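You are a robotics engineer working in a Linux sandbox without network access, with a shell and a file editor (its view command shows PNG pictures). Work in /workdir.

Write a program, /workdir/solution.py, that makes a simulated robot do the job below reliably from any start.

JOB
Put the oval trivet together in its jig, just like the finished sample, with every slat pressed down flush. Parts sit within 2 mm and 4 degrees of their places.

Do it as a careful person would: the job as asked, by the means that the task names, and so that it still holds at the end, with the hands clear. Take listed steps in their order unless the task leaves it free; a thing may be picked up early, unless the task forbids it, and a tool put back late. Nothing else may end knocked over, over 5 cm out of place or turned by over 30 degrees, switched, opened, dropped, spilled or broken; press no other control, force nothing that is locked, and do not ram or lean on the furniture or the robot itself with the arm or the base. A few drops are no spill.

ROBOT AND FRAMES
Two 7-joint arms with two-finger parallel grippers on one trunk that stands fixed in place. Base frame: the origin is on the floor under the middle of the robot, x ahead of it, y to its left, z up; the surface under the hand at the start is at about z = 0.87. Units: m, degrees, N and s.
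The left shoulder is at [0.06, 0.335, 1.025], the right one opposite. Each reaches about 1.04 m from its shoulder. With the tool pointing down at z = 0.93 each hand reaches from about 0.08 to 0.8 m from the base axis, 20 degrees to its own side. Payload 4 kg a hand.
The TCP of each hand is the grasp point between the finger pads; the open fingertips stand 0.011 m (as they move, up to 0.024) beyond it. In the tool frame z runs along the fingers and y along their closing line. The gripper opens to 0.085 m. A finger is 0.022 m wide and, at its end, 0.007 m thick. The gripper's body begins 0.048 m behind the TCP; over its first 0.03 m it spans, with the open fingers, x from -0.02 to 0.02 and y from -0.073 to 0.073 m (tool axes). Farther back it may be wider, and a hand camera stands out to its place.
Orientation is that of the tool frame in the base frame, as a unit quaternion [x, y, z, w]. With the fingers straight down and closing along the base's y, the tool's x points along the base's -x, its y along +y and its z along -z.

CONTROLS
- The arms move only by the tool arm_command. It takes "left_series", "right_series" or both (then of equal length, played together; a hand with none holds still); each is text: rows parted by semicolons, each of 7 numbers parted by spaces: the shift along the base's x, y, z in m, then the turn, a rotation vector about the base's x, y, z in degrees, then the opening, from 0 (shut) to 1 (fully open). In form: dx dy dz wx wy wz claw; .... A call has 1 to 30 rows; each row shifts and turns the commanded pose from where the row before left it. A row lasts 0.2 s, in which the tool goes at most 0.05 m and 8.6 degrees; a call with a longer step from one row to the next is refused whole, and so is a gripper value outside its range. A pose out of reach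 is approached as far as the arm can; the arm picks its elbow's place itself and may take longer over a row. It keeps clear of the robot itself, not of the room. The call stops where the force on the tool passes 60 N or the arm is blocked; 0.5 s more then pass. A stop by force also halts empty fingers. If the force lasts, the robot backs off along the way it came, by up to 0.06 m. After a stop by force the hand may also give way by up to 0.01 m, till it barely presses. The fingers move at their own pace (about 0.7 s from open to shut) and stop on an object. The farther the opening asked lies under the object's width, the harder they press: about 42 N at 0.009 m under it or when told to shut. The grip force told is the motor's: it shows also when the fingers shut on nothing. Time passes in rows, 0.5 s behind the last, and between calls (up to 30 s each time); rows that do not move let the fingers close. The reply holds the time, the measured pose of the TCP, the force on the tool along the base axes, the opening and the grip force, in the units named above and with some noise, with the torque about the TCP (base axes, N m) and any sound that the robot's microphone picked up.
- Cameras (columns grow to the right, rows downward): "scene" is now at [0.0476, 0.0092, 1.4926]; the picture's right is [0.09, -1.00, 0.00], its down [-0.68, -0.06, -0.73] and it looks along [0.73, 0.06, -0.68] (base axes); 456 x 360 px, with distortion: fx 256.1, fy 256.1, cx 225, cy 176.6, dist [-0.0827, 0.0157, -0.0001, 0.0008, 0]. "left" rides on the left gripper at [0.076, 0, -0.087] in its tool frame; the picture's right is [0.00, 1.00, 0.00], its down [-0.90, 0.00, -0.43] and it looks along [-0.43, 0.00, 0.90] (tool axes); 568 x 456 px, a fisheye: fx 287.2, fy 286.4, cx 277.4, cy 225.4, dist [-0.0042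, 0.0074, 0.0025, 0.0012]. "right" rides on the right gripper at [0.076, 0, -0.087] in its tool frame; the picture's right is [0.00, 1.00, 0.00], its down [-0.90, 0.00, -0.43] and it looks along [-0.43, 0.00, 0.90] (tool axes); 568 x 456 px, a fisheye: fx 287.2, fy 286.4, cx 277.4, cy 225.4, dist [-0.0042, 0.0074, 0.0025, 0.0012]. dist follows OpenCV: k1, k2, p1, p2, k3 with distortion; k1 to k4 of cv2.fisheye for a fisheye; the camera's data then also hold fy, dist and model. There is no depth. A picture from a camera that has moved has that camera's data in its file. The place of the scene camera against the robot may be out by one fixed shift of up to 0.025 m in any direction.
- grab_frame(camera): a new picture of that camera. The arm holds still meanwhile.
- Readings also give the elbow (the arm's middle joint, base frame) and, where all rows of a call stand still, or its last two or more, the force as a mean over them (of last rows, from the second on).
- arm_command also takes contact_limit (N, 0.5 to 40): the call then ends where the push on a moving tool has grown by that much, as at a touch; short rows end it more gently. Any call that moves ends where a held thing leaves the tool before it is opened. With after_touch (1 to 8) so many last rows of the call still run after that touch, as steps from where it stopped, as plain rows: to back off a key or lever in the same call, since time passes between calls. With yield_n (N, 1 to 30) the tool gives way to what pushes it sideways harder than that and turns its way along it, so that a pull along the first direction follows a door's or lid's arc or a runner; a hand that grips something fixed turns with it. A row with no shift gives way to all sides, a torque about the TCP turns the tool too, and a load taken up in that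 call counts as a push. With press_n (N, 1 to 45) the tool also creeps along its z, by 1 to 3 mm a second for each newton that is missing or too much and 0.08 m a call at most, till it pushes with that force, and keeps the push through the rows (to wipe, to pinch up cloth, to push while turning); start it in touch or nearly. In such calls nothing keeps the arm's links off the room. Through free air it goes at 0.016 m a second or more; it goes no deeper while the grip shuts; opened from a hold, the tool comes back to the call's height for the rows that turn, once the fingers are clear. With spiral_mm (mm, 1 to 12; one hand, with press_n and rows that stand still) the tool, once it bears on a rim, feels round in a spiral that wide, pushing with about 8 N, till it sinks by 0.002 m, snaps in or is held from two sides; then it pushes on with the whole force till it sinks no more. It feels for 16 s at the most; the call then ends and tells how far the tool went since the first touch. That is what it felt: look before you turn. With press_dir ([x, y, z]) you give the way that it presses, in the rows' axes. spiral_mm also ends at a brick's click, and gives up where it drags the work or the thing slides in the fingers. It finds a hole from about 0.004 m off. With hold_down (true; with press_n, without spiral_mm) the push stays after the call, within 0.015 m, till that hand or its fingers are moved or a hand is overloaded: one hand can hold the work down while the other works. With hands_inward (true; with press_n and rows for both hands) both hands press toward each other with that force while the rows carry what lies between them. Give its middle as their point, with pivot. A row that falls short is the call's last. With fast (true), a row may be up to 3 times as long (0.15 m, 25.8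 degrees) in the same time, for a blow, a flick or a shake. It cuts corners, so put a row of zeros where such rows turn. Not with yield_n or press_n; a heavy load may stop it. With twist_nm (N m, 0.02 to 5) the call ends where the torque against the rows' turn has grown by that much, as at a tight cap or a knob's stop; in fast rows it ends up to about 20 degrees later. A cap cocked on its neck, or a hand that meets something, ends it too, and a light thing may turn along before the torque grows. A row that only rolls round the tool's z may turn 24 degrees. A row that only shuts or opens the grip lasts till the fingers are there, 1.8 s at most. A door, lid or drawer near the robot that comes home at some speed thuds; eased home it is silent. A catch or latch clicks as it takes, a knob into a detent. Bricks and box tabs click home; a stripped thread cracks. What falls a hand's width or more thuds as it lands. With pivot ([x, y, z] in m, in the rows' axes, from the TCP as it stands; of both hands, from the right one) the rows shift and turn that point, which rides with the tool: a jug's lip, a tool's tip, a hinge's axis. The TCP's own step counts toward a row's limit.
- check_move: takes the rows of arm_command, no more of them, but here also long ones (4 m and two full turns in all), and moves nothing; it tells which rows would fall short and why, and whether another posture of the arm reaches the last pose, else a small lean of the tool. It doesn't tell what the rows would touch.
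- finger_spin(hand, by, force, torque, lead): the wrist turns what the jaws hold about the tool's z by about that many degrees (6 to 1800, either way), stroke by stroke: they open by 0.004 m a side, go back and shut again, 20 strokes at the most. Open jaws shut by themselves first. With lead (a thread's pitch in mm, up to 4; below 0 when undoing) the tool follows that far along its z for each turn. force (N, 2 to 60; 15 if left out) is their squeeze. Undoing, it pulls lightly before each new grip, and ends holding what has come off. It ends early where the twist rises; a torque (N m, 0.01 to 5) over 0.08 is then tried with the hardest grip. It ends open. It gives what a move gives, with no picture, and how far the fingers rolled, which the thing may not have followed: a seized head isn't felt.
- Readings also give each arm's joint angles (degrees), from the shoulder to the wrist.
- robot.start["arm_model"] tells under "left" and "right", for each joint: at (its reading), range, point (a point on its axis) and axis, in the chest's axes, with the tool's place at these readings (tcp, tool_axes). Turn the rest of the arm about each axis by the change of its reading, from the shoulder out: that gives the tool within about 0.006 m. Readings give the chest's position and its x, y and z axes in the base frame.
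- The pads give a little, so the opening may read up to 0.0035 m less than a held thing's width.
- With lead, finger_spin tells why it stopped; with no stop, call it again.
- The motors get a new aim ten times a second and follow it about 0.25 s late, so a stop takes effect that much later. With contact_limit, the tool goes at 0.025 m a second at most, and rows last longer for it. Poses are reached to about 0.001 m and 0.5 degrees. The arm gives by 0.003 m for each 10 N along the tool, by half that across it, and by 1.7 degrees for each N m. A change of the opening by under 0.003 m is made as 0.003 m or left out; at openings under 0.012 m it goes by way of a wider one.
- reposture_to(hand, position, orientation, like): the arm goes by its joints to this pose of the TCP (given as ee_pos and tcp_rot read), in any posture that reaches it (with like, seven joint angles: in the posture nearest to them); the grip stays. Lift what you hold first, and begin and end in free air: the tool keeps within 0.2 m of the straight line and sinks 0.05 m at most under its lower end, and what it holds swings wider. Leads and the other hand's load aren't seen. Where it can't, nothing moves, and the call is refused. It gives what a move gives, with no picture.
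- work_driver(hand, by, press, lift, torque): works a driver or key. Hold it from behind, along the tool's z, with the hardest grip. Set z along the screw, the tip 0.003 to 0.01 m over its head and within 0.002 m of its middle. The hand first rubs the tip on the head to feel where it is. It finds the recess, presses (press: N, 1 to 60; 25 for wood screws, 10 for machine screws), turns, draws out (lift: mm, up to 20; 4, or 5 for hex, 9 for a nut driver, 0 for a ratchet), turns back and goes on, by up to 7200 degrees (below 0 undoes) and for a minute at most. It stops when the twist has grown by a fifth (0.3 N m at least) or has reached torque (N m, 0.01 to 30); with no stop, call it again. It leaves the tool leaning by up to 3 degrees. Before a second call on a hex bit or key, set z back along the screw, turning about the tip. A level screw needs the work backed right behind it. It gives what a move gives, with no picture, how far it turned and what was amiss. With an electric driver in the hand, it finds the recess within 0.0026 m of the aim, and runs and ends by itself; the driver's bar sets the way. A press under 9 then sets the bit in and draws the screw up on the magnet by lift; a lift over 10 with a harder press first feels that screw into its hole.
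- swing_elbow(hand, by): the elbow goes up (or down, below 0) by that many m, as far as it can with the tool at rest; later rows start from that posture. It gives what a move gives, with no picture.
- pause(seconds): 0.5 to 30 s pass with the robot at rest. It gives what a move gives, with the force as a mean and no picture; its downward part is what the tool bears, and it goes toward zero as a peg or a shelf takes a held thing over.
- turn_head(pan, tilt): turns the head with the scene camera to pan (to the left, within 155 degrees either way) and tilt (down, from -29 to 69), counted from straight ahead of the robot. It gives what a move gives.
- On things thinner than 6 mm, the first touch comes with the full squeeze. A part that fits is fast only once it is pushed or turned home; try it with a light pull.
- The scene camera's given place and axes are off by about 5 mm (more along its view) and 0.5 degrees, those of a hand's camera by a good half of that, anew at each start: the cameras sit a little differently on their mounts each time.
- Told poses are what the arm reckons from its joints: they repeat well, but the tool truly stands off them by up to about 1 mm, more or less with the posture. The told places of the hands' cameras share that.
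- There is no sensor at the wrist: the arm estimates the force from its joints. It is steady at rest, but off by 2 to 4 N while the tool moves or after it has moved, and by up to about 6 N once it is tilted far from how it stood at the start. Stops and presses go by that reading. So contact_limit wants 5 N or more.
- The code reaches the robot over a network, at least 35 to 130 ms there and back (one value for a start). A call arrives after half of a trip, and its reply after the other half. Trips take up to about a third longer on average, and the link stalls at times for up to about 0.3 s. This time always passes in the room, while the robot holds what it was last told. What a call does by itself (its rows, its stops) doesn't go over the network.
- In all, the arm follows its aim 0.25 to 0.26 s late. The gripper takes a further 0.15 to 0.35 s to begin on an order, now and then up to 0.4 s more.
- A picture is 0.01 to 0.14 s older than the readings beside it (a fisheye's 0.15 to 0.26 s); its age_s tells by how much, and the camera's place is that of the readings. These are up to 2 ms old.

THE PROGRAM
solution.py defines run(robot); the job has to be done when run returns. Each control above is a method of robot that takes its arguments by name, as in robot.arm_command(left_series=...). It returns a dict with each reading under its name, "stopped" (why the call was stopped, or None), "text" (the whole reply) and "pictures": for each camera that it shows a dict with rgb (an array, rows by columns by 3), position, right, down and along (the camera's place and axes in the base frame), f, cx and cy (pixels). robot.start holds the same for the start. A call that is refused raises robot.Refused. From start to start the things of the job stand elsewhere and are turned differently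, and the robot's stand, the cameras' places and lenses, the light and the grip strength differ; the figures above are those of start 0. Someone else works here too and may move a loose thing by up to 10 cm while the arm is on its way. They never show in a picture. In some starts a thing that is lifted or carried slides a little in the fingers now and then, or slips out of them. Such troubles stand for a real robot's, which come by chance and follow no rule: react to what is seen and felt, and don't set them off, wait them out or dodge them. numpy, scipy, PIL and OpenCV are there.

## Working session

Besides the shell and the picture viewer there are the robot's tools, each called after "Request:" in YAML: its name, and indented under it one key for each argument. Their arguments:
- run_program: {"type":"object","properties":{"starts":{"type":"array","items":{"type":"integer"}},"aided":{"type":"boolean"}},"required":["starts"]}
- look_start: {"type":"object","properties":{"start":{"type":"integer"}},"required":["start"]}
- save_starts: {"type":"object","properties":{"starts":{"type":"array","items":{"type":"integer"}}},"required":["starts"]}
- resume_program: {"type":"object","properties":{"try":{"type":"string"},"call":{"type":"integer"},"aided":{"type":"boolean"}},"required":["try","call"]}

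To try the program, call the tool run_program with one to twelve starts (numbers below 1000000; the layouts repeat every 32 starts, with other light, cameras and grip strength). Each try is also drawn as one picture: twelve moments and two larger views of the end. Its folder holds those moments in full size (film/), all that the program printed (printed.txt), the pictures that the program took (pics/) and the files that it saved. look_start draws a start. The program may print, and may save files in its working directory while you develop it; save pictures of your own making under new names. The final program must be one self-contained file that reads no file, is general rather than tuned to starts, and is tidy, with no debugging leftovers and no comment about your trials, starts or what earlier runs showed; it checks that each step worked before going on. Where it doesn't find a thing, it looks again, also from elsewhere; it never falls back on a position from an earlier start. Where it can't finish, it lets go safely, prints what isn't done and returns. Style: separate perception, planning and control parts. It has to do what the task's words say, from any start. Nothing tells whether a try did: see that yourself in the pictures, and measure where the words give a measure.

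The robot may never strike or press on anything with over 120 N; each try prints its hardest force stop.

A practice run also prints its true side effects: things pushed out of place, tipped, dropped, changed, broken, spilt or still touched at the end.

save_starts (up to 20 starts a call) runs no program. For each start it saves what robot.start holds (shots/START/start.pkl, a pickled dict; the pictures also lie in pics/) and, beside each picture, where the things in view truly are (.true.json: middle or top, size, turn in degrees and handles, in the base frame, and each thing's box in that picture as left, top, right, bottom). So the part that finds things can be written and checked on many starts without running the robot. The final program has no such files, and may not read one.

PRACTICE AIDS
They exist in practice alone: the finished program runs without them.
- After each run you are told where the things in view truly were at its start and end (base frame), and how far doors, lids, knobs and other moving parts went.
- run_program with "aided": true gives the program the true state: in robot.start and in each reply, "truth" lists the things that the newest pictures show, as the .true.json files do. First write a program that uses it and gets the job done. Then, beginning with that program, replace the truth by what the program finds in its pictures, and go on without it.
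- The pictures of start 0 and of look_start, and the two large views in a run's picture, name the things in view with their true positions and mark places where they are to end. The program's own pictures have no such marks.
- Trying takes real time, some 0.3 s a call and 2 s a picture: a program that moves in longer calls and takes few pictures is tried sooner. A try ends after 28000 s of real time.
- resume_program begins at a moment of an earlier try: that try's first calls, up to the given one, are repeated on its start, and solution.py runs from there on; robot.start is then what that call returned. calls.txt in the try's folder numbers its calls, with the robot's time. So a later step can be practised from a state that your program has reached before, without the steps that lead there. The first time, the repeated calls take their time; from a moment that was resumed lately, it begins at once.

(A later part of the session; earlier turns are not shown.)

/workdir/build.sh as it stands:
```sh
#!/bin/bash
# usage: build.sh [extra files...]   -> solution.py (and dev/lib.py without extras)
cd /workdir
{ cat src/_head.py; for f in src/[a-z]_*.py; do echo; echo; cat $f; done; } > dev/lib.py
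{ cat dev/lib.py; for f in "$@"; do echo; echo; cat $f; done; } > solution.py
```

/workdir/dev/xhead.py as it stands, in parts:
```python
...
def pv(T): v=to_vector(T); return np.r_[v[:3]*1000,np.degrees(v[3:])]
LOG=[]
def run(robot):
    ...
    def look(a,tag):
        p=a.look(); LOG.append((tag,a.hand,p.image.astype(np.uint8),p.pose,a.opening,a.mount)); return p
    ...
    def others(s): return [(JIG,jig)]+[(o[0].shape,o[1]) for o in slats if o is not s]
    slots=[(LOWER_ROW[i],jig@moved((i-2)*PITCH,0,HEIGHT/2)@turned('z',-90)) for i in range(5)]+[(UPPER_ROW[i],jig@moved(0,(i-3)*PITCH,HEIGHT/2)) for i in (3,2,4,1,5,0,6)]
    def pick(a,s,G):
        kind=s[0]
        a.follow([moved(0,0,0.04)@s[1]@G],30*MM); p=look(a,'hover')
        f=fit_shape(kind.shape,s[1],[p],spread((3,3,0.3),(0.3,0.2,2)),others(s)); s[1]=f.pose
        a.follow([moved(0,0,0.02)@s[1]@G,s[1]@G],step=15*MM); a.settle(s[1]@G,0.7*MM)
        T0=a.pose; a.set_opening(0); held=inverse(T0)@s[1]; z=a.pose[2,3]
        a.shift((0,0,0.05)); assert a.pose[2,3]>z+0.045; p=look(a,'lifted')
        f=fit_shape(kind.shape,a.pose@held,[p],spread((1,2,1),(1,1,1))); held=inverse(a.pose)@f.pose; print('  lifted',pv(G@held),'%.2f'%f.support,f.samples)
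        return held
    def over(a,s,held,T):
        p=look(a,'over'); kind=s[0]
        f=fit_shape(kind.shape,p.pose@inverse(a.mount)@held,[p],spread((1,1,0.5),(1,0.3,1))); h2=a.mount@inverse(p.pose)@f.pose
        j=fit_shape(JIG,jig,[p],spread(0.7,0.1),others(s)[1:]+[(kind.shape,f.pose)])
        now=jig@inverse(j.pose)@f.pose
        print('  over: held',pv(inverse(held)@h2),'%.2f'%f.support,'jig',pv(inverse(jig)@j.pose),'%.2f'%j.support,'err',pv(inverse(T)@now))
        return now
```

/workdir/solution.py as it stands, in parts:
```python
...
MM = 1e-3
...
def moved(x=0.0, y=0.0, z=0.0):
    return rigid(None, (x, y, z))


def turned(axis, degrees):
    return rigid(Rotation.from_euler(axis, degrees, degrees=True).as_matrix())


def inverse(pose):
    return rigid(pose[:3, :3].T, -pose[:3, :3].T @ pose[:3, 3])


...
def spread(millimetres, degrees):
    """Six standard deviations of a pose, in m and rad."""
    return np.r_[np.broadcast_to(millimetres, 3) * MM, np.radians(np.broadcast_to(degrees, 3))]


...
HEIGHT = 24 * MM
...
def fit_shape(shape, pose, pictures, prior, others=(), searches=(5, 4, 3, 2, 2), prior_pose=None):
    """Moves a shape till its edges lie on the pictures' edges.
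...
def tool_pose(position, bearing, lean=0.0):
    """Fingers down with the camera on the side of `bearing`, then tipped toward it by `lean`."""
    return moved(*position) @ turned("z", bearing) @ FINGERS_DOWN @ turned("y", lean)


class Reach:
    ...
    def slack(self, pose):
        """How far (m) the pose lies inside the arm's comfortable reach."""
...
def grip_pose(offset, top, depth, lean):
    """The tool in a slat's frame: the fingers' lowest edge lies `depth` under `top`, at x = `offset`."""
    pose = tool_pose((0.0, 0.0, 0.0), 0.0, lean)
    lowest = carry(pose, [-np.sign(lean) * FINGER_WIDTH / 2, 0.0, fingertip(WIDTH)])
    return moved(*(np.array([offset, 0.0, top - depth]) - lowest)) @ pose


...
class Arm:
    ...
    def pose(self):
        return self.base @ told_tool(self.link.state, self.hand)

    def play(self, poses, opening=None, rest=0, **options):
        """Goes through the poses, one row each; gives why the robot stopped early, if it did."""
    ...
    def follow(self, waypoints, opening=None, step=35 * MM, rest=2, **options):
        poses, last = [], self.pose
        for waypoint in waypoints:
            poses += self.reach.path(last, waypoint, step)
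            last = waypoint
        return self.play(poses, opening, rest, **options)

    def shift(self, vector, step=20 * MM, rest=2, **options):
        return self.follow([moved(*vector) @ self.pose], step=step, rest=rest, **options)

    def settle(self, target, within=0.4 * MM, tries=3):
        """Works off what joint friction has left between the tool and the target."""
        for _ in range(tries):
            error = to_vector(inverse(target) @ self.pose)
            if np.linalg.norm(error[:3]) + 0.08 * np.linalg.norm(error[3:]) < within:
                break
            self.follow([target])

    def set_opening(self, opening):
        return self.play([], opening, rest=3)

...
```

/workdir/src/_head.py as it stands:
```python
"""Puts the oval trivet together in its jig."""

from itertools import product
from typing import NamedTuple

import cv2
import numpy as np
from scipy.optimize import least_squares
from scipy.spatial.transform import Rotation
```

```bash
cd /workdir && cut -c1-200 runs/007_start0/printed.txt | head -75; tail -12 runs/007_start0/calls.txt | cut -c1-250
```

```text
calib 6 [ 1.86 -1.49  1.82  0.28 -0.24 -0.03] [-1.34 -0.05  1.15 -0.    0.09 -0.  ] [659.9   49.66 889.84   0.    -0.09   0.02] 1.7381647066055939
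calib 6 [-0.14  1.36 -2.39 -0.15 -0.28 -0.12] [-0.25 -0.93  0.79  0.03  0.01  0.06] [660.01  50.36 889.32  -0.03  -0.01  -0.04] 1.5487061954391508
  lifted [-0.07  0.01  0.49  0.04  0.04  0.08] 0.86 160
== purpleheart W 0 0
  over: held [-0.04 -0.12 -0.19 -0.   -0.23  0.03] 0.82 jig [-0.11 -0.07 -0.16  0.11 -0.02 -0.  ] 0.97 err [-0.36 -0.27 -0.11 -0.19 -0.12 -0.05]
   top [ 0.08 -0.47 12.72 -0.19  0.03 -0.05] [ 2.1 -1.3 -0.6]  []
   touch [ 0.44  0.51  7.58 -0.03 -0.12 -0.02] [0.5 1.1 3.9]  []
   wig [-0.03  0.21  3.62  0.11 -0.46  0.1 ] [-2.5  2.2  7.2]  []
  over: held [-0.   -0.12  0.17  0.05 -0.36 -0.03] 0.81 jig [-0.15 -0.02  0.14  0.09 -0.   -0.01] 0.98 err [ 0.09  0.2   3.69  0.13 -0.57  0.  ]
== purpleheart W 1.2 0
  over: held [ 0.06 -0.08  0.01  0.01 -0.01  0.09] 0.82 jig [-0.21 -0.3  -0.15  0.13 -0.04 -0.04] 0.99 err [-0.52  0.69  0.81  0.27  0.1   0.07]
   top [ 0.55  0.45 12.88 -0.3  -0.31  0.02] [-0.7 -2.1 -1.5]  []
   touch [ 0.67  0.58  7.42 -0.22 -0.39  0.04] [-0.6  0.   4.2]  []
   wig [ 0.67  0.57  6.62  0.03 -0.65  0.01] [-0.5  1.7  7.1]  []
  over: held [ 0.04 -0.11  0.16 -0.03 -0.18  0.18] 0.82 jig [ 0.01 -0.4   0.07  0.11 -0.07 -0.03] 0.98 err [ 0.59  0.38  6.57 -0.01 -0.84  0.17]
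== purpleheart W -1.2 0
  over: held [ 1.06  0.04 -0.47  0.43  0.04 -0.15] 0.74 jig [ 0.01 -0.17  0.01  0.1   0.01 -0.01] 0.98 err [ 0.7  -0.16 -0.46  0.28 -0.05 -0.24]
   top [-1.17  0.51 12.76  0.3   0.12 -0.32] [-2.  -2.4  0.1]  []
   touch [-0.88  0.32  8.36  0.4   0.38 -0.39] [ 0.5 -3.2  1.6]  []
   wig [-0.5   0.43  7.13  0.54  0.2  -0.27] [-0.1 -2.9  8.3]  []
  over: held [ 0.54  0.03 -0.14  0.09  0.02 -0.09] 0.79 jig [-0.15 -0.21 -0.14  0.1  -0.01 -0.01] 0.99 err [-1.06  0.55  7.61  0.12  0.18 -0.21]
== purpleheart W 0 1.2
  over: held [ 0.18 -0.06  0.08  0.24  0.17  0.13] 0.85 jig [ 0.03 -0.24  0.26  0.09  0.01 -0.  ] 0.99 err [-0.64 -0.55  0.34  0.15  0.23 -0.12]
   top [-0.31  0.78 12.98  0.09 -0.34 -0.21] [ 0.7 -1.7 -0.9]  []
   touch [-0.27  0.21  7.61  0.21 -0.18 -0.02] [-2.   0.1  4. ]  []
   wig [ 0.06  0.01  4.25  0.07 -0.52 -0.13] [-4.1  0.   6.9]  []
  over: held [ 0.08 -0.1  -0.16  0.01  0.34  0.22] 0.86 jig [-0.14 -0.14 -0.1   0.08  0.02 -0.01] 0.99 err [ 0.04  0.13  4.35 -0.14 -0.28 -0.03]
== purpleheart S 0 0
  over: held [-0.57  0.05  0.48 -0.21  0.7  -0.17] 0.53 jig [-0.02 -0.19 -0.03  0.11 -0.   -0.  ] 0.98 err [-0.65  0.33  1.88 -0.32  0.01 -0.18]
   top [-0.05 -0.1  12.68 -0.24  0.01  0.17] [ 0.1 -0.1 -2. ]  []
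   spi [-1.14 -0.42  1.62  0.77 -0.81 -0.6 ] [-0.3  0.9  3.2] stopped in row 6 (left hand): it sank and bears again, or is held from two sides; the commanded pose is now the measured one ['the left to
  over: held [ 0.13  0.05 -0.52  0.38  0.91  0.28] 0.84 jig [ 0.01 -0.34 -0.1   0.1  -0.02 -0.01] 0.99 err [-0.58 -0.42  0.66  1.29 -0.5  -0.04]
== purpleheart S 1.2 0
  over: held [ 0.45  0.06 -0.03  0.75  0.14 -0.04] 0.87 jig [-0.02 -0.18  0.02  0.05 -0.01 -0.01] 0.99 err [ 0.43  0.72  0.25  0.65  0.23 -0.06]
   top [ 0.93  0.72 13.87 -0.35 -0.26 -0.03] [-0.1 -2.2 -0.2]  []
   spi [ 0.02 -0.04  0.16  0.12 -0.26  0.07] [-1.7 -0.6  0.1] stopped in row 6 (left hand): it sank and bears again, or is held from two sides; the commanded pose is now the measured one ['the left to
  over: held [ 0.56 -0.12  0.31  0.17  0.31 -0.32] 0.85 jig [-0.12 -0.14 -0.13  0.14  0.01  0.04] 0.99 err [ 0.15 -0.06  0.65 -0.38 -0.19 -0.18]
== purpleheart S -1.2 0
  over: held [ 0.19 -0.09 -0.21 -0.14  0.11  0.2 ] 0.83 jig [-0.09 -0.26  0.06  0.13 -0.01 -0.02] 0.98 err [-0.03  0.23 -0.29 -0.04 -0.07  0.46]
   top [-0.67 -0.09 13.17  0.01  0.03 -0.11] [-1.2 -1.4  0.2]  []
   spi [-0.34 -0.16  0.42  0.16 -0.56 -0.41] [-3.5  0.   8.3]  ['the left tool went since the first touch: [0.0004, -0.0001, -0.0002]']
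  over: held [-0.    0.06 -0.03 -0.06  0.45  0.43] 0.86 jig [ 0.   -0.21 -0.03  0.12 -0.02 -0.01] 0.99 err [-0.46 -0.09  0.69  0.31 -0.2  -0.21]
== purpleheart S 0 1.2
  over: held [ 0.38 -0.15 -0.01  0.13  0.13 -0.11] 0.86 jig [-0.05 -0.09 -0.06  0.08 -0.02 -0.02] 0.99 err [ 0.79 -0.07  0.24 -0.16  0.13 -0.46]
   top [-0.14  1.12 12.7  -0.19  0.21  0.03] [ 0.  -0.4 -0.7]  []
   spi [-0.41  0.4   0.54  0.1  -0.12  0.19] [ 0.9 -1.7  1.3] stopped in row 6 (left hand): it sank and bears again, or is held from two sides; the commanded pose is now the measured one ['the left to
  over: held [ 0.4  -0.15 -0.05  0.06  0.2  -0.37] 0.77 jig [ 0.16 -0.06 -0.19  0.13  0.01  0.04] 0.98 err [-0.35  0.23  0.64  0.12 -0.13 -0.07]
  after [0.04 0.23 0.9  0.92 0.29 0.02] 0.87
  lifted [-0.34  0.02  0.82 -0.18  0.7   0.18] 0.78 125
== short maple W 1 1
  over: held [-0.3  -0.06  0.05 -0.06 -0.36  0.09] 0.85 jig [-0.01 -0.08  0.04  0.13 -0.03  0.02] 0.97 err [-1.29  0.53  0.11  0.24 -0.56  0.44]
   top [ 0.72  1.69 12.7   0.23  0.18  0.1 ] [ 1.7 -0.6  1.8]  []
   touch [0.91 0.89 8.3  0.23 0.18 0.1 ] [ 0.3 -0.5  3.6]  []
   wig [0.88 0.72 8.16 0.35 0.03 0.3 ] [-1.4  0.6  8.7]  []
  over: held [-0.27 -0.11  0.08  0.29 -0.3   0.06] 0.84 jig [-0.08 -0.01  0.13  0.15  0.01  0.03] 0.98 err [0.91 0.68 7.98 0.7  0.22 0.18]
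== short maple S 1 1
  over: held [ 0.1   0.01  0.19  0.05 -0.1  -0.01] 0.81 jig [-0.05  0.04 -0.01  0.11 -0.    0.  ] 0.97 err [-0.25  0.37  0.54 -0.01 -0.14 -0.03]
   top [ 0.92  0.93 13.1  -0.09  0.45 -0.04] [ 0.4 -2.  -2.4]  []
   spi [-0.01  0.23  2.61 -0.23 -1.02 -0.16] [-4.9 -4.1  8. ]  ['the left tool went since the first touch: [-0.0002, 0.0013, -0.0057]']
  over: held [ 0.07  0.03  0.29 -0.02 -0.23  0.2 ] 0.80 jig [ 0.34  0.27  0.13  0.02 -0.02  0.21] 0.98 err [ 0.02 -0.11  2.61 -0.32 -1.11 -0.09]
== short maple W 0 0
  over: held [-0.79  0.38  1.71  0.33 -0.16  0.41] 0.47 jig [ 0.15 -0.15  0.06  0.11  0.02 -0.05] 0.98 err [ 0.97  0.08  5.09  0.36 -0.29  0.49]
   top [ 1.07 -0.57 12.49  0.09 -0.03 -0.16] [-0.7 -8.4  4.9]  []
   touch [ 0.51 -0.77 11.83  0.09  0.12 -0.16] [-0.4 -7.6  4. ]  []
   wig [-0.45 -0.32  5.86  0.05  0.28  0.  ] [-0.3 -5.3  7.3]  []
  over: held [ 0.47  0.32  0.27  0.06 -0.95  0.2 ] 0.82 jig [-0.03 -0.25 -0.2   0.12 -0.02 -0.  ] 0.97 err [ 0.66 -0.19  4.71 -0.21 -0.54 -0.3 ]
  after [ 0.44 -0.3   4.53 -0.23 -1.98 -0.09] 0.85
  lifted [-0.63  0.19  0.38  0.92 -0.33  0.43] 0.88 160
== long maple W 0 0
  over: held [-0.05 -0.14  0.   -0.56 -0.06 -0.08] 0.87 jig [-0.03 -0.16  0.01  0.11  0.02  0.  ] 0.95 err [-0.87  0.31 -0.09 -0.55  0.13 -0.07]
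   top [-0.34 -0.44 13.04  0.09  0.05  0.4 ] [ 1.  -1.8  0.5]  []
   touch [-0.11 -0.13  7.67  0.04 -0.03  0.22] [0.7 0.9 4.3]  []
   wig [ 0.16 -0.13  6.23  0.04 -0.19  0.22] [-0.1  1.6  7.8]  []
  over: held [-0.03 -0.17 -0.03 -0.73 -0.09 -0.36] 0.88 jig [-0.26 -0.22 -0.06  0.13  0.03 -0.  ] 0.95 err [ 0.11  0.09  6.24 -0.11 -0.2   0.02]
  after [ 0.34  0.16  6.11 -0.16  0.01  0.07] 0.88
184 301.4 s grab_frame
185 303.4 s arm_command
186 305.3 s arm_command
187 305.3 s grab_frame
188 308.3 s arm_command
189 308.4 s grab_frame
190 309.4 s arm_command
191 311.3 s arm_command
192 312.1 s arm_command
193 315.9 s arm_command
194 317.5 s arm_command
195 318.2 s arm_command
```

```bash
cd /workdir && cat > dev/x4.py <<'E'
    def txt(): 
        t=link.state['text']; return [l[:100] for l in t.split('\n') if any(w in l for w in ('sound','heard','since','click'))]
    def align(a,s,held,T):
        a.follow([moved(0,0,0.012)@T@inverse(held)]); a.follow([T@inverse(held)],step=10*MM)
        now=over(a,s,held,T); U=T@inverse(now)@a.pose; rel=inverse(a.pose)@now; a.follow([U]); a.settle(U,0.3*MM,3)
        return rel
    def report(a,tag,goal,rel,r): print('  ',tag,pv(inverse(goal)@a.pose@rel),a.force,(r or '')[28:50],txt())
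    def after(a,s,goal,tag):
        p=look(a,tag); kind=s[0]
        f=max([fit_shape(kind.shape,moved(0,0,z)@goal,[p],spread((1,1,5),(1,2,1)),others(s)) for z in (0,0.004,0.008)],key=lambda f:f.support)
        e=pv(inverse(goal)@f.pose); d=np.radians(e[4])*kind.length/2*1000
        print('  ',tag,e,'%.2f'%f.support,'ends %.1f %.1f'%(e[2]+d,e[2]-d)); return e[2]+d,e[2]-d
    def grasp(a,s,goal,depth):
        for le in (25,32,40,48):
            G=grip_pose(-24*MM,HEIGHT/2,depth,le)
            if min(a.reach.slack(moved(0,0,0.055)@T@G) for T in (s[1],goal))>0.004: break
        print('  lean',le); return G
    def press(a,goal,off,lean,forces=(8,15,25,35)):
        Pp=goal@grip_pose(off,HEIGHT/2,0,lean)
        a.follow([moved(0,0,0.025)@Pp],0.0); a.follow([moved(0,0,0.013)@Pp]); out=[]
        for F in forces:
            r=a.play([],rest=8,press_n=F,press_dir=[0,0,-1]); out.append('%d: %.1f (%.0f)%s'%(F,(a.pose[2,3]-Pp[2,3])*1000,a.force[2],txt() or ''))
        print('      press',off,out)
        a.shift((0,0,0.04))
    for n in (2,0,1,3,4):
        kind,goal=slots[n]; s=[s for s in slats if s[0] is kind and s[2] is None][0]; a=L
        print('==',kind.name); G=grasp(a,s,goal,15*MM); held=pick(a,s,G)
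        rel=align(a,s,held,moved(0,0,13*MM)@goal); report(a,'top',goal,rel,None)
        r=a.play([],rest=6,press_n=20,spiral_mm=2,press_dir=[0,0,-1]); report(a,'spi',goal,rel,r)
        now=over(a,s,held,goal)
        if n==2:
            rel=inverse(a.pose)@now; a.follow([moved(0,0,0.005)@goal@inverse(rel)],step=2*MM); report(a,'raised',goal,rel,None); over(a,s,held,goal)
        a.set_opening(24*MM); a.shift((0,0,0.04),step=15*MM); V=a.pose
        ends=after(a,s,goal,'after'); s[1]=goal; s[2]=n
        if max(ends)>2:
            for sign,e in zip((-1,1),ends):
                if e>2: press(a,goal,sign*kind.teeth[-2].mean(),25)
            a.follow([V],24*MM); after(a,s,goal,'pressed')
    L.follow([moved(0,0,0.02)@L.pose,park[L]])
    pickle.dump(LOG,open('log.pkl','wb'))
    for n in (5,6,7,8):
        kind,goal=slots[n]; s=[s for s in slats if s[0] is kind and s[2] is None][0]; a=R
        print('==',kind.name); G=grasp(a,s,goal,11*MM); held=pick(a,s,G)
        rel=align(a,s,held,moved(0,0,27*MM)@goal); report(a,'top',goal,rel,None)
        L.follow([tool_pose((0.56,0.24,0.99),-60,55)])
        if n in (5,7):
            for k in range(16):
                r=a.shift((0,0,-0.002),step=2*MM); report(a,'step',goal,rel,r)
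                if a.force[2]>16: break
        r=a.play([],rest=6,press_n=20,spiral_mm=2,press_dir=[0,0,-1]); report(a,'spi',goal,rel,r)
        over(a,s,held,goal); look(L,'side')
        a.set_opening(24*MM); a.shift((0,0,0.04),step=15*MM); V=a.pose; after(a,s,goal,'after'); look(L,'side')
        s[1]=goal; s[2]=n
        for off in (0,-68*MM,68*MM): press(a,goal,off,25,(8,15,25,35,45))
        a.follow([V],24*MM); after(a,s,goal,'pressed'); look(L,'side')
        pickle.dump(LOG,open('log.pkl','wb'))
E
cat dev/xhead.py dev/x4.py > dev/x.py; ./build.sh dev/x.py; python3 -c "import ast;ast.parse(open('solution.py').read())"
```

```text
(no output)
```

Request:
run_program:
  starts: [0]
  aided: true

```text
start 0: the program crashed; ended at 195 s after 118 calls; force stops 0; side effects: none; picture: runs/008_start0/film.png
truly, at the start (base frame, m): short maple trivet slat middle [0.534, 0.39, 0.891], turned -95.0 degrees; purpleheart trivet slat middle [0.586, 0.386, 0.891], turned -95.0 degrees; long maple trivet slat middle [0.638, 0.381, 0.891], turned -95.0 degrees; short maple trivet slat middle [0.69, 0.377, 0.891], turned -95.0 degrees; long maple trivet slat middle [0.742, 0.373, 0.891], turned -95.0 degrees; long walnut trivet slat middle [0.665, -0.129, 0.891], turned 0.0 degrees; short walnut trivet slat middle [0.665, -0.171, 0.891], turned 0.0 degrees; cherry trivet slat middle [0.665, -0.213, 0.891], turned 0.0 degrees; padauk trivet slat middle [0.665, -0.255, 0.891], turned 0.0 degrees; short walnut trivet slat middle [0.665, -0.297, 0.891], turned 0.0 degrees; long walnut trivet slat middle [0.665, -0.339, 0.891], turned 0.0 degrees; cherry trivet slat middle [0.665, -0.381, 0.891], turned 0.0 degrees; trivet jig middle [0.66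, 0.05, 0.884], turned -90.0 degrees; first trivet parts board middle [0.638, 0.381, 0.877], turned -95.0 degrees
truly, at the end (base frame, m): short maple trivet slat middle [0.592, 0.05, 0.902], turned -90.0 degrees; purpleheart trivet slat middle [0.66, 0.05, 0.902], turned -90.0 degrees; long maple trivet slat middle [0.626, 0.05, 0.902], turned -90.0 degrees; short maple trivet slat middle [0.69, 0.377, 0.891], turned -95.0 degrees; long maple trivet slat middle [0.742, 0.373, 0.891], turned -95.0 degrees; long walnut trivet slat middle [0.665, -0.129, 0.891], turned 0.0 degrees; short walnut trivet slat middle [0.665, -0.171, 0.891], turned 0.0 degrees; cherry trivet slat middle [0.665, -0.213, 0.891], turned 0.0 degrees; padauk trivet slat middle [0.665, -0.255, 0.891], turned 0.0 degrees; short walnut trivet slat middle [0.665, -0.297, 0.891], turned 0.0 degrees; long walnut trivet slat middle [0.665, -0.339, 0.891], turned 0.0 degrees; cherry trivet slat middle [0.665, -0.381, 0.891], turned 0.0 degrees; first trivet parts board middle [0.638, 0.381, 0.877], turned -95.0 degrees; filler tub middle [1.01, 0.4, 0.962], turned -130.0 degrees; finished sample middle [0.917, 0.105, 0.99], turned -93.0 degrees; trivet jig middle [0.66, 0.05, 0.884], turned -90.0 degrees
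2.7  -0.42  0.04 -0.11] [-1.8 -0.2 -5.6]  []
  over: held [0.07 0.07 0.04 0.9  0.24 0.63] 0.88 jig [-0.19 -0.28 -0.03  0.06 -0.03  0.02] 0.98 err [-0.05 -0.04  2.61 -0.38  0.13 -0.12]
   after [ 0.43  0.06  2.27  1.06  0.37 -0.06] 0.85 ends 3.1 1.4
      press -0.085 ['8: 2.0 (6)', '15: 1.2 (15)', '25: 0.9 (24)', '35: 0.9 (36)']
   pressed [ 0.7   0.08  0.26  1.24  0.24 -0.  ] 0.89 ends 0.8 -0.3
== short maple
  lean 25
  lifted [ 0.21 -0.18  1.32  0.09  0.07 -0.24] 0.86 128
  over: held [ 0.1  -0.02 -0.08 -0.41  0.09  0.06] 0.80 jig [-0.11  0.04  0.18  0.13 -0.01  0.01] 0.98 err [-0.67 -0.47 -0.28 -0.29 -0.14  0.17]
   top [-0.47 -0.52 12.63 -0.11 -0.16  0.13] [-0.6 -1.2 -1.1]  []
   spi [ 0.51  0.12  0.65 -0.12 -0.9  -0.21] [ 0.  -1.2  1.7] : it sank and bears ag ['the left tool went since the first touch: [0.0001, -0.0002, -0.0062]']
  over: held [-0.06  0.03 -0.35  0.11  0.54  0.17] 0.76 jig [-0.11 -0.23 -0.03  0.12 -0.03  0.01] 0.97 err [ 0.06  0.18  0.56  0.31 -0.31 -0.06]
   after [ 0.13  0.01  0.68 -0.28 -0.61 -0.08] 0.80 ends -0.3 1.6
== long maple
  lean 25
  lifted [-0.91  0.03  0.66  0.43  0.33 -0.03] 0.80 160
  over: held [ 0.1  -0.15  0.11 -0.09 -0.08  0.15] 0.90 jig [-0.03  0.04 -0.32  0.08  0.02 -0.02] 0.93 err [ 0.12 -0.63 -0.32 -0.05 -0.17  0.1 ]
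   top [ 0.32  0.27 13.18 -0.05 -0.17  0.1 ] [ 0.3 -0.1 -2.5]  []
   spi [ 0.4  -0.12  2.99  0.26 -0.91 -0.16] [-0.2 -1.3  1.6] : it sank and bears ag ['the left tool went since the first touch: [-0.0002, 0.0004, -0.0052]']
  over: held [ 0.06 -0.13  0.06 -0.45 -0.2   0.33] 0.85 jig [-0.24 -0.36 -0.11  0.1  -0.04 -0.  ] 0.96 err [-0.03  0.12  2.78 -0.21 -1.09  0.02]
   after [ 0.06  0.19  2.64 -0.01 -1.09  0.01] 0.88 ends 0.3 5.0
      press 0.085 ['8: 4.7 (8)', '15: 1.1 (15)', '25: 1.0 (25)', '35: 0.9 (36)']
   pressed [ 1.1  -0.15  0.4  -0.43 -0.4   0.02] 0.91 ends -0.5 1.3
== long maple
  lean 48
Traceback (most recent call last):
  File "solution.py", line 631, in run
    print('==',kind.name); G=grasp(a,s,goal,15*MM); held=pick(a,s,G)
                                                         ~~~~^^^^^^^
  File "solution.py", line 595, in pick
    a.shift((0,0,0.05)); assert a.pose[2,3]>z+0.045; p=look(a,'lifted')
                                ^^^^^^^^^^^^^^^^^^^
AssertionError
```

```bash
cd /workdir && cut -c1-220 runs/008_start0/printed.txt | head -130
```

```text
calib 6 [ 1.9  -1.35  1.81  0.36 -0.26 -0.12] [-0.45  0.2   0.52  0.01  0.03  0.  ] [659.81  49.7  889.81  -0.01  -0.03   0.12] 2.7977136293051834
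calib 6 [-0.49  1.45 -2.06 -0.07 -0.24 -0.14] [-0.6  -1.52  1.32  0.04  0.03  0.11] [660.08  50.49 888.97  -0.04  -0.03   0.01] 1.5858701758313734
== purpleheart
  lean 25
  lifted [ 0.63 -0.22  0.34 -0.41 -0.4  -0.27] 0.87 158
  over: held [ 0.   -0.07 -0.15 -0.01 -0.01  0.07] 0.82 jig [-0.3  -0.13 -0.15  0.07 -0.01 -0.01] 0.99 err [-0.66  0.54  0.16  0.03  0.05  0.46]
   top [ 0.65 -0.4  12.46 -0.03  0.05 -0.05] [ 1.3 -0.4  1. ]  []
   spi [-0.4  -0.27  0.64 -1.61 -0.37 -0.8 ] [0.  1.8 0.3] : it sank and bears ag ['the left tool went since the first touch: [0.0009, 0.001, -0.0069]']
  over: held [0.06 0.06 0.08 0.92 0.22 0.65] 0.88 jig [-0.27 -0.2  -0.06  0.1  -0.04 -0.01] 0.99 err [-0.41 -0.14  0.77 -0.75 -0.13 -0.1 ]
   raised [ 0.02 -0.01  2.7  -0.42  0.04 -0.11] [-1.8 -0.2 -5.6]  []
  over: held [0.07 0.07 0.04 0.9  0.24 0.63] 0.88 jig [-0.19 -0.28 -0.03  0.06 -0.03  0.02] 0.98 err [-0.05 -0.04  2.61 -0.38  0.13 -0.12]
   after [ 0.43  0.06  2.27  1.06  0.37 -0.06] 0.85 ends 3.1 1.4
      press -0.085 ['8: 2.0 (6)', '15: 1.2 (15)', '25: 0.9 (24)', '35: 0.9 (36)']
   pressed [ 0.7   0.08  0.26  1.24  0.24 -0.  ] 0.89 ends 0.8 -0.3
== short maple
  lean 25
  lifted [ 0.21 -0.18  1.32  0.09  0.07 -0.24] 0.86 128
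  over: held [ 0.1  -0.02 -0.08 -0.41  0.09  0.06] 0.80 jig [-0.11  0.04  0.18  0.13 -0.01  0.01] 0.98 err [-0.67 -0.47 -0.28 -0.29 -0.14  0.17]
   top [-0.47 -0.52 12.63 -0.11 -0.16  0.13] [-0.6 -1.2 -1.1]  []
   spi [ 0.51  0.12  0.65 -0.12 -0.9  -0.21] [ 0.  -1.2  1.7] : it sank and bears ag ['the left tool went since the first touch: [0.0001, -0.0002, -0.0062]']
  over: held [-0.06  0.03 -0.35  0.11  0.54  0.17] 0.76 jig [-0.11 -0.23 -0.03  0.12 -0.03  0.01] 0.97 err [ 0.06  0.18  0.56  0.31 -0.31 -0.06]
   after [ 0.13  0.01  0.68 -0.28 -0.61 -0.08] 0.80 ends -0.3 1.6
== long maple
  lean 25
  lifted [-0.91  0.03  0.66  0.43  0.33 -0.03] 0.80 160
  over: held [ 0.1  -0.15  0.11 -0.09 -0.08  0.15] 0.90 jig [-0.03  0.04 -0.32  0.08  0.02 -0.02] 0.93 err [ 0.12 -0.63 -0.32 -0.05 -0.17  0.1 ]
   top [ 0.32  0.27 13.18 -0.05 -0.17  0.1 ] [ 0.3 -0.1 -2.5]  []
   spi [ 0.4  -0.12  2.99  0.26 -0.91 -0.16] [-0.2 -1.3  1.6] : it sank and bears ag ['the left tool went since the first touch: [-0.0002, 0.0004, -0.0052]']
  over: held [ 0.06 -0.13  0.06 -0.45 -0.2   0.33] 0.85 jig [-0.24 -0.36 -0.11  0.1  -0.04 -0.  ] 0.96 err [-0.03  0.12  2.78 -0.21 -1.09  0.02]
   after [ 0.06  0.19  2.64 -0.01 -1.09  0.01] 0.88 ends 0.3 5.0
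      press 0.085 ['8: 4.7 (8)', '15: 1.1 (15)', '25: 1.0 (25)', '35: 0.9 (36)']
   pressed [ 1.1  -0.15  0.4  -0.43 -0.4   0.02] 0.91 ends -0.5 1.3
== long maple
  lean 48
Traceback (most recent call last):
  File "solution.py", line 631, in run
    print('==',kind.name); G=grasp(a,s,goal,15*MM); held=pick(a,s,G)
                                                         ~~~~^^^^^^^
  File "solution.py", line 595, in pick
    a.shift((0,0,0.05)); assert a.pose[2,3]>z+0.045; p=look(a,'lifted')
                                ^^^^^^^^^^^^^^^^^^^
AssertionError
```

```bash
cd /workdir
python3 - <<'E'
s=open('dev/x4.py').read()
s=s.replace("""        for le in (25,32,40,48):
            G=grip_pose(-24*MM,HEIGHT/2,depth,le)
            if min(a.reach.slack(moved(0,0,0.055)@T@G) for T in (s[1],goal))>0.004: break
        print('  lean',le); return G""","""        for le in (25,32,40,48):
            G=grip_pose(-24*MM,HEIGHT/2,depth,le)
            if a.reach.slack(moved(0,0,0.03)@goal@G)>0.004: break
        for ro in (0,5,-5,10,-10,15,-15):
            if a.reach.slack(moved(0,0,0.055)@s[1]@turned('x',ro)@G)>0.004: break
        print('  lean',le,'roll',ro); return G,ro""")
s=s.replace("G=grasp(a,s,goal,15*MM); held=pick(a,s,G)","G,ro=grasp(a,s,goal,15*MM); held=pick(a,s,G,ro)").replace("G=grasp(a,s,goal,11*MM); held=pick(a,s,G)","G,ro=grasp(a,s,goal,11*MM); held=pick(a,s,G,ro)")
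s=s.replace("for n in (2,0,1,3,4):","for n in (4,3,2,1,0):").replace("if n==2:","if n==9:")
s=s.replace("def press(a,goal,off,lean,forces=(8,15,25,35)):","def press(a,goal,off,lean,forces=(12,20,30)):")
s=s.replace("press(a,goal,sign*kind.teeth[-2].mean(),25)","press(a,goal,sign*kind.teeth[-2].mean(),25 if n<3 else 40)")
open('dev/x4.py','w').write(s)
s=open('dev/xhead.py').read()
s=s.replace("def pick(a,s,G):\n        kind=s[0]","def pick(a,s,G0,ro=0):\n        kind=s[0]; G=turned('x',ro)@G0")
s=s.replace("held=inverse(T0)@s[1]; z","held=inverse(T0)@s[1]@turned('x',ro); z").replace("pv(G@held)","pv(G0@held)").replace("spread((1,2,1),(1,1,1))","spread((1,2,2),(1,1,1))")
open('dev/xhead.py','w').write(s)
E
cat dev/xhead.py dev/x4.py > dev/x.py; ./build.sh dev/x.py; python3 -c "import ast;ast.parse(open('solution.py').read())"
```

```text
(no output)
```

Request:
run_program:
  starts: [0]
  aided: true

```text
start 0: the program ran to its end; ended at 667 s after 389 calls; force stops 0; side effects: none; picture: runs/009_start0/film.png
truly, at the start (base frame, m): short maple trivet slat middle [0.534, 0.39, 0.891], turned -95.0 degrees; purpleheart trivet slat middle [0.586, 0.386, 0.891], turned -95.0 degrees; long maple trivet slat middle [0.638, 0.381, 0.891], turned -95.0 degrees; short maple trivet slat middle [0.69, 0.377, 0.891], turned -95.0 degrees; long maple trivet slat middle [0.742, 0.373, 0.891], turned -95.0 degrees; long walnut trivet slat middle [0.665, -0.129, 0.891], turned 0.0 degrees; short walnut trivet slat middle [0.665, -0.171, 0.891], turned 0.0 degrees; cherry trivet slat middle [0.665, -0.213, 0.891], turned 0.0 degrees; padauk trivet slat middle [0.665, -0.255, 0.891], turned 0.0 degrees; short walnut trivet slat middle [0.665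, -0.297, 0.891], turned 0.0 degrees; long walnut trivet slat middle [0.665, -0.339, 0.891], turned 0.0 degrees; cherry trivet slat middle [0.665, -0.381, 0.891], turned 0.0 degrees; trivet jig middle [0.66, 0.05, 0.884], turned -90.0 degrees; first trivet parts board middle [0.638, 0.381, 0.877], turned -95.0 degrees
truly, at the end (base frame, m): short maple trivet slat middle [0.728, 0.05, 0.902], turned -90.0 degrees; purpleheart trivet slat middle [0.661, 0.05, 0.902], turned -90.0 degrees; long maple trivet slat middle [0.695, 0.05, 0.902], turned -90.0 degrees; short maple trivet slat middle [0.593, 0.05, 0.903], turned -90.0 degrees; long maple trivet slat middle [0.627, 0.05, 0.902], turned -90.0 degrees; long walnut trivet slat middle [0.661, 0.016, 0.903], turned 0.0 degrees; short walnut trivet slat middle [0.665, -0.171, 0.891], turned 0.0 degrees; cherry trivet slat middle [0.662, -0.018, 0.913], turned 0.0 degrees; padauk trivet slat middle [0.661, 0.05, 0.903], turned 0.0 degrees; short walnut trivet slat middle [0.665, -0.297, 0.891], turned 0.0 degrees; long walnut trivet slat middle [0.661, 0.084, 0.902], turned 0.0 degrees; cherry trivet slat middle [0.665, -0.381, 0.891], turned 0.0 degrees; trivet jig middle [0.66, 0.05, 0.884], turned -90.0 degrees; first trivet parts board middle [0.638, 0.381, 0.877], turned -95.0 degrees; second trivet parts board middle [0.665, -0.255, 0.877], turned -90.0 degrees; finished sample middle [0.917, 0.105, 0.99], turned -93.0 degrees
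0.37 -0.08 -0.64 -0.16] [-0.1  1.5  4.5]  []
   step [ 0.12 -0.29 15.71 -0.22 -0.28 -0.08] [0.2 1.1 2.6]  []
   step [ 0.06 -0.23 15.67 -0.11 -0.16 -0.05] [0.  1.1 4.2]  []
   step [ 0.06 -0.26 15.67 -0.09 -0.16 -0.16] [-0.4  0.7  6.7]  []
   step [ 0.19 -0.19 15.37  0.03 -0.41 -0.14] [-1.1  0.5  8.7]  []
   step [ 0.11 -0.39 13.87  0.03 -0.64 -0.14] [0.3 0.8 8.8]  []
   step [ 0.17 -0.29 13.71  0.03 -0.75 -0.14] [-1.8  0.1 10.7]  []
   step [ 0.99 -0.08  7.97  0.03 -0.41 -0.14] [1.6 0.9 7.2]  []
   step [ 0.93 -0.18  7.82  0.03 -0.3  -0.14] [ 0.6  0.4 10.7]  []
   step [ 1.03 -0.18  7.82  0.03 -0.3  -0.14] [ 0.1  0.  13.2]  []
   step [ 0.95 -0.15  7.67  0.   -0.16 -0.03] [-0.4 -0.3 15.6]  []
   step [ 0.95 -0.18  7.57  0.03 -0.16 -0.14] [-0.7 -0.7 16.7]  []
   spi [ 1.19 -0.56  7.47 -0.1  -0.41 -0.64] [-0.5 -2.1  9.5]  ['the right tool went since the first touch: [0.0001, 0.0001, -0.0003]']
  over: held [-0.02  0.21 -0.42 -0.05  0.12  0.63] 0.99 jig [ 0.25 -0.1  -0.13 -0.04  0.05 -0.05] 0.84 err [ 0.96 -0.28  7.24  0.03 -0.45 -0.11]
   after [ 1.04 -0.19 10.32  0.16  0.75 -0.21] 0.95 ends 11.5 9.1
      press 0 ['8: 4.9 (8)', '15: 2.0 (15)', '25: 1.8 (25)', '35: 1.6 (35)', '45: 1.3 (45)']
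      press -0.068 ['8: 1.7 (8)', '15: 1.7 (14)', '25: 1.5 (25)', '35: 1.4 (35)', '45: 1.4 (44)']
      press 0.068 ['8: 1.6 (9)', '15: 1.5 (14)', '25: 1.4 (24)', '35: 1.4 (35)', '45: 1.7 (2)']
   pressed [ 0.65 -0.58  2.13  0.28  0.76 -0.13] 0.79 ends 3.4 0.9
== cherry
  lean 25 roll 0
  lifted [-0.43  0.06  0.78 -0.06 -0.03 -0.44] 0.99 76
  over: held [ 0.1   0.13 -0.08 -0.02  0.08  0.16] 0.93 jig [ 0.41 -0.01  0.15  0.03  0.02 -0.04] 0.91 err [ 0.17 -0.35 -0.28 -0.18 -0.02  0.39]
   top [-0.13  0.41 27.52 -0.08 -0.02 -0.06] [-1.1  2.6 -0.8]  []
   spi [ 1.06 -0.12 12.86  0.11 -1.77 -0.37] [1.1 3.1 1.2] ): it sank and bears a ['the right tool went since the first touch: [0.0, -0.0004, -0.0092]']
  over: held [ 0.07  0.2   0.44 -0.02  0.22  0.41] 1.00 jig [ 0.38 -0.15  0.02  0.09  0.02 -0.08] 0.94 err [ 1.05  0.11 13.55  0.02 -1.54 -0.04]
   after [ 1.09  0.08 12.98  0.   -1.06 -0.06] 1.00 ends 11.4 14.5
      press 0 ['8: 13.5 (8)', '15: 12.0 (15)', '25: 11.9 (25)', '35: 11.8 (35)', '45: 11.6 (45)']
      press -0.068 ['8: 12.3 (7)', '15: 12.1 (14)', '25: 12.0 (24)', '35: 11.8 (34)', '45: 11.4 (44)']
      press 0.068 ['8: 11.9 (8)', '15: 11.8 (15)', '25: 11.5 (26)', '35: 11.1 (35)', '45: 11.6 (3)']
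   pressed [ 1.22 -0.31 12.02  0.08 -0.19  0.07] 1.00 ends 11.7 12.3
```

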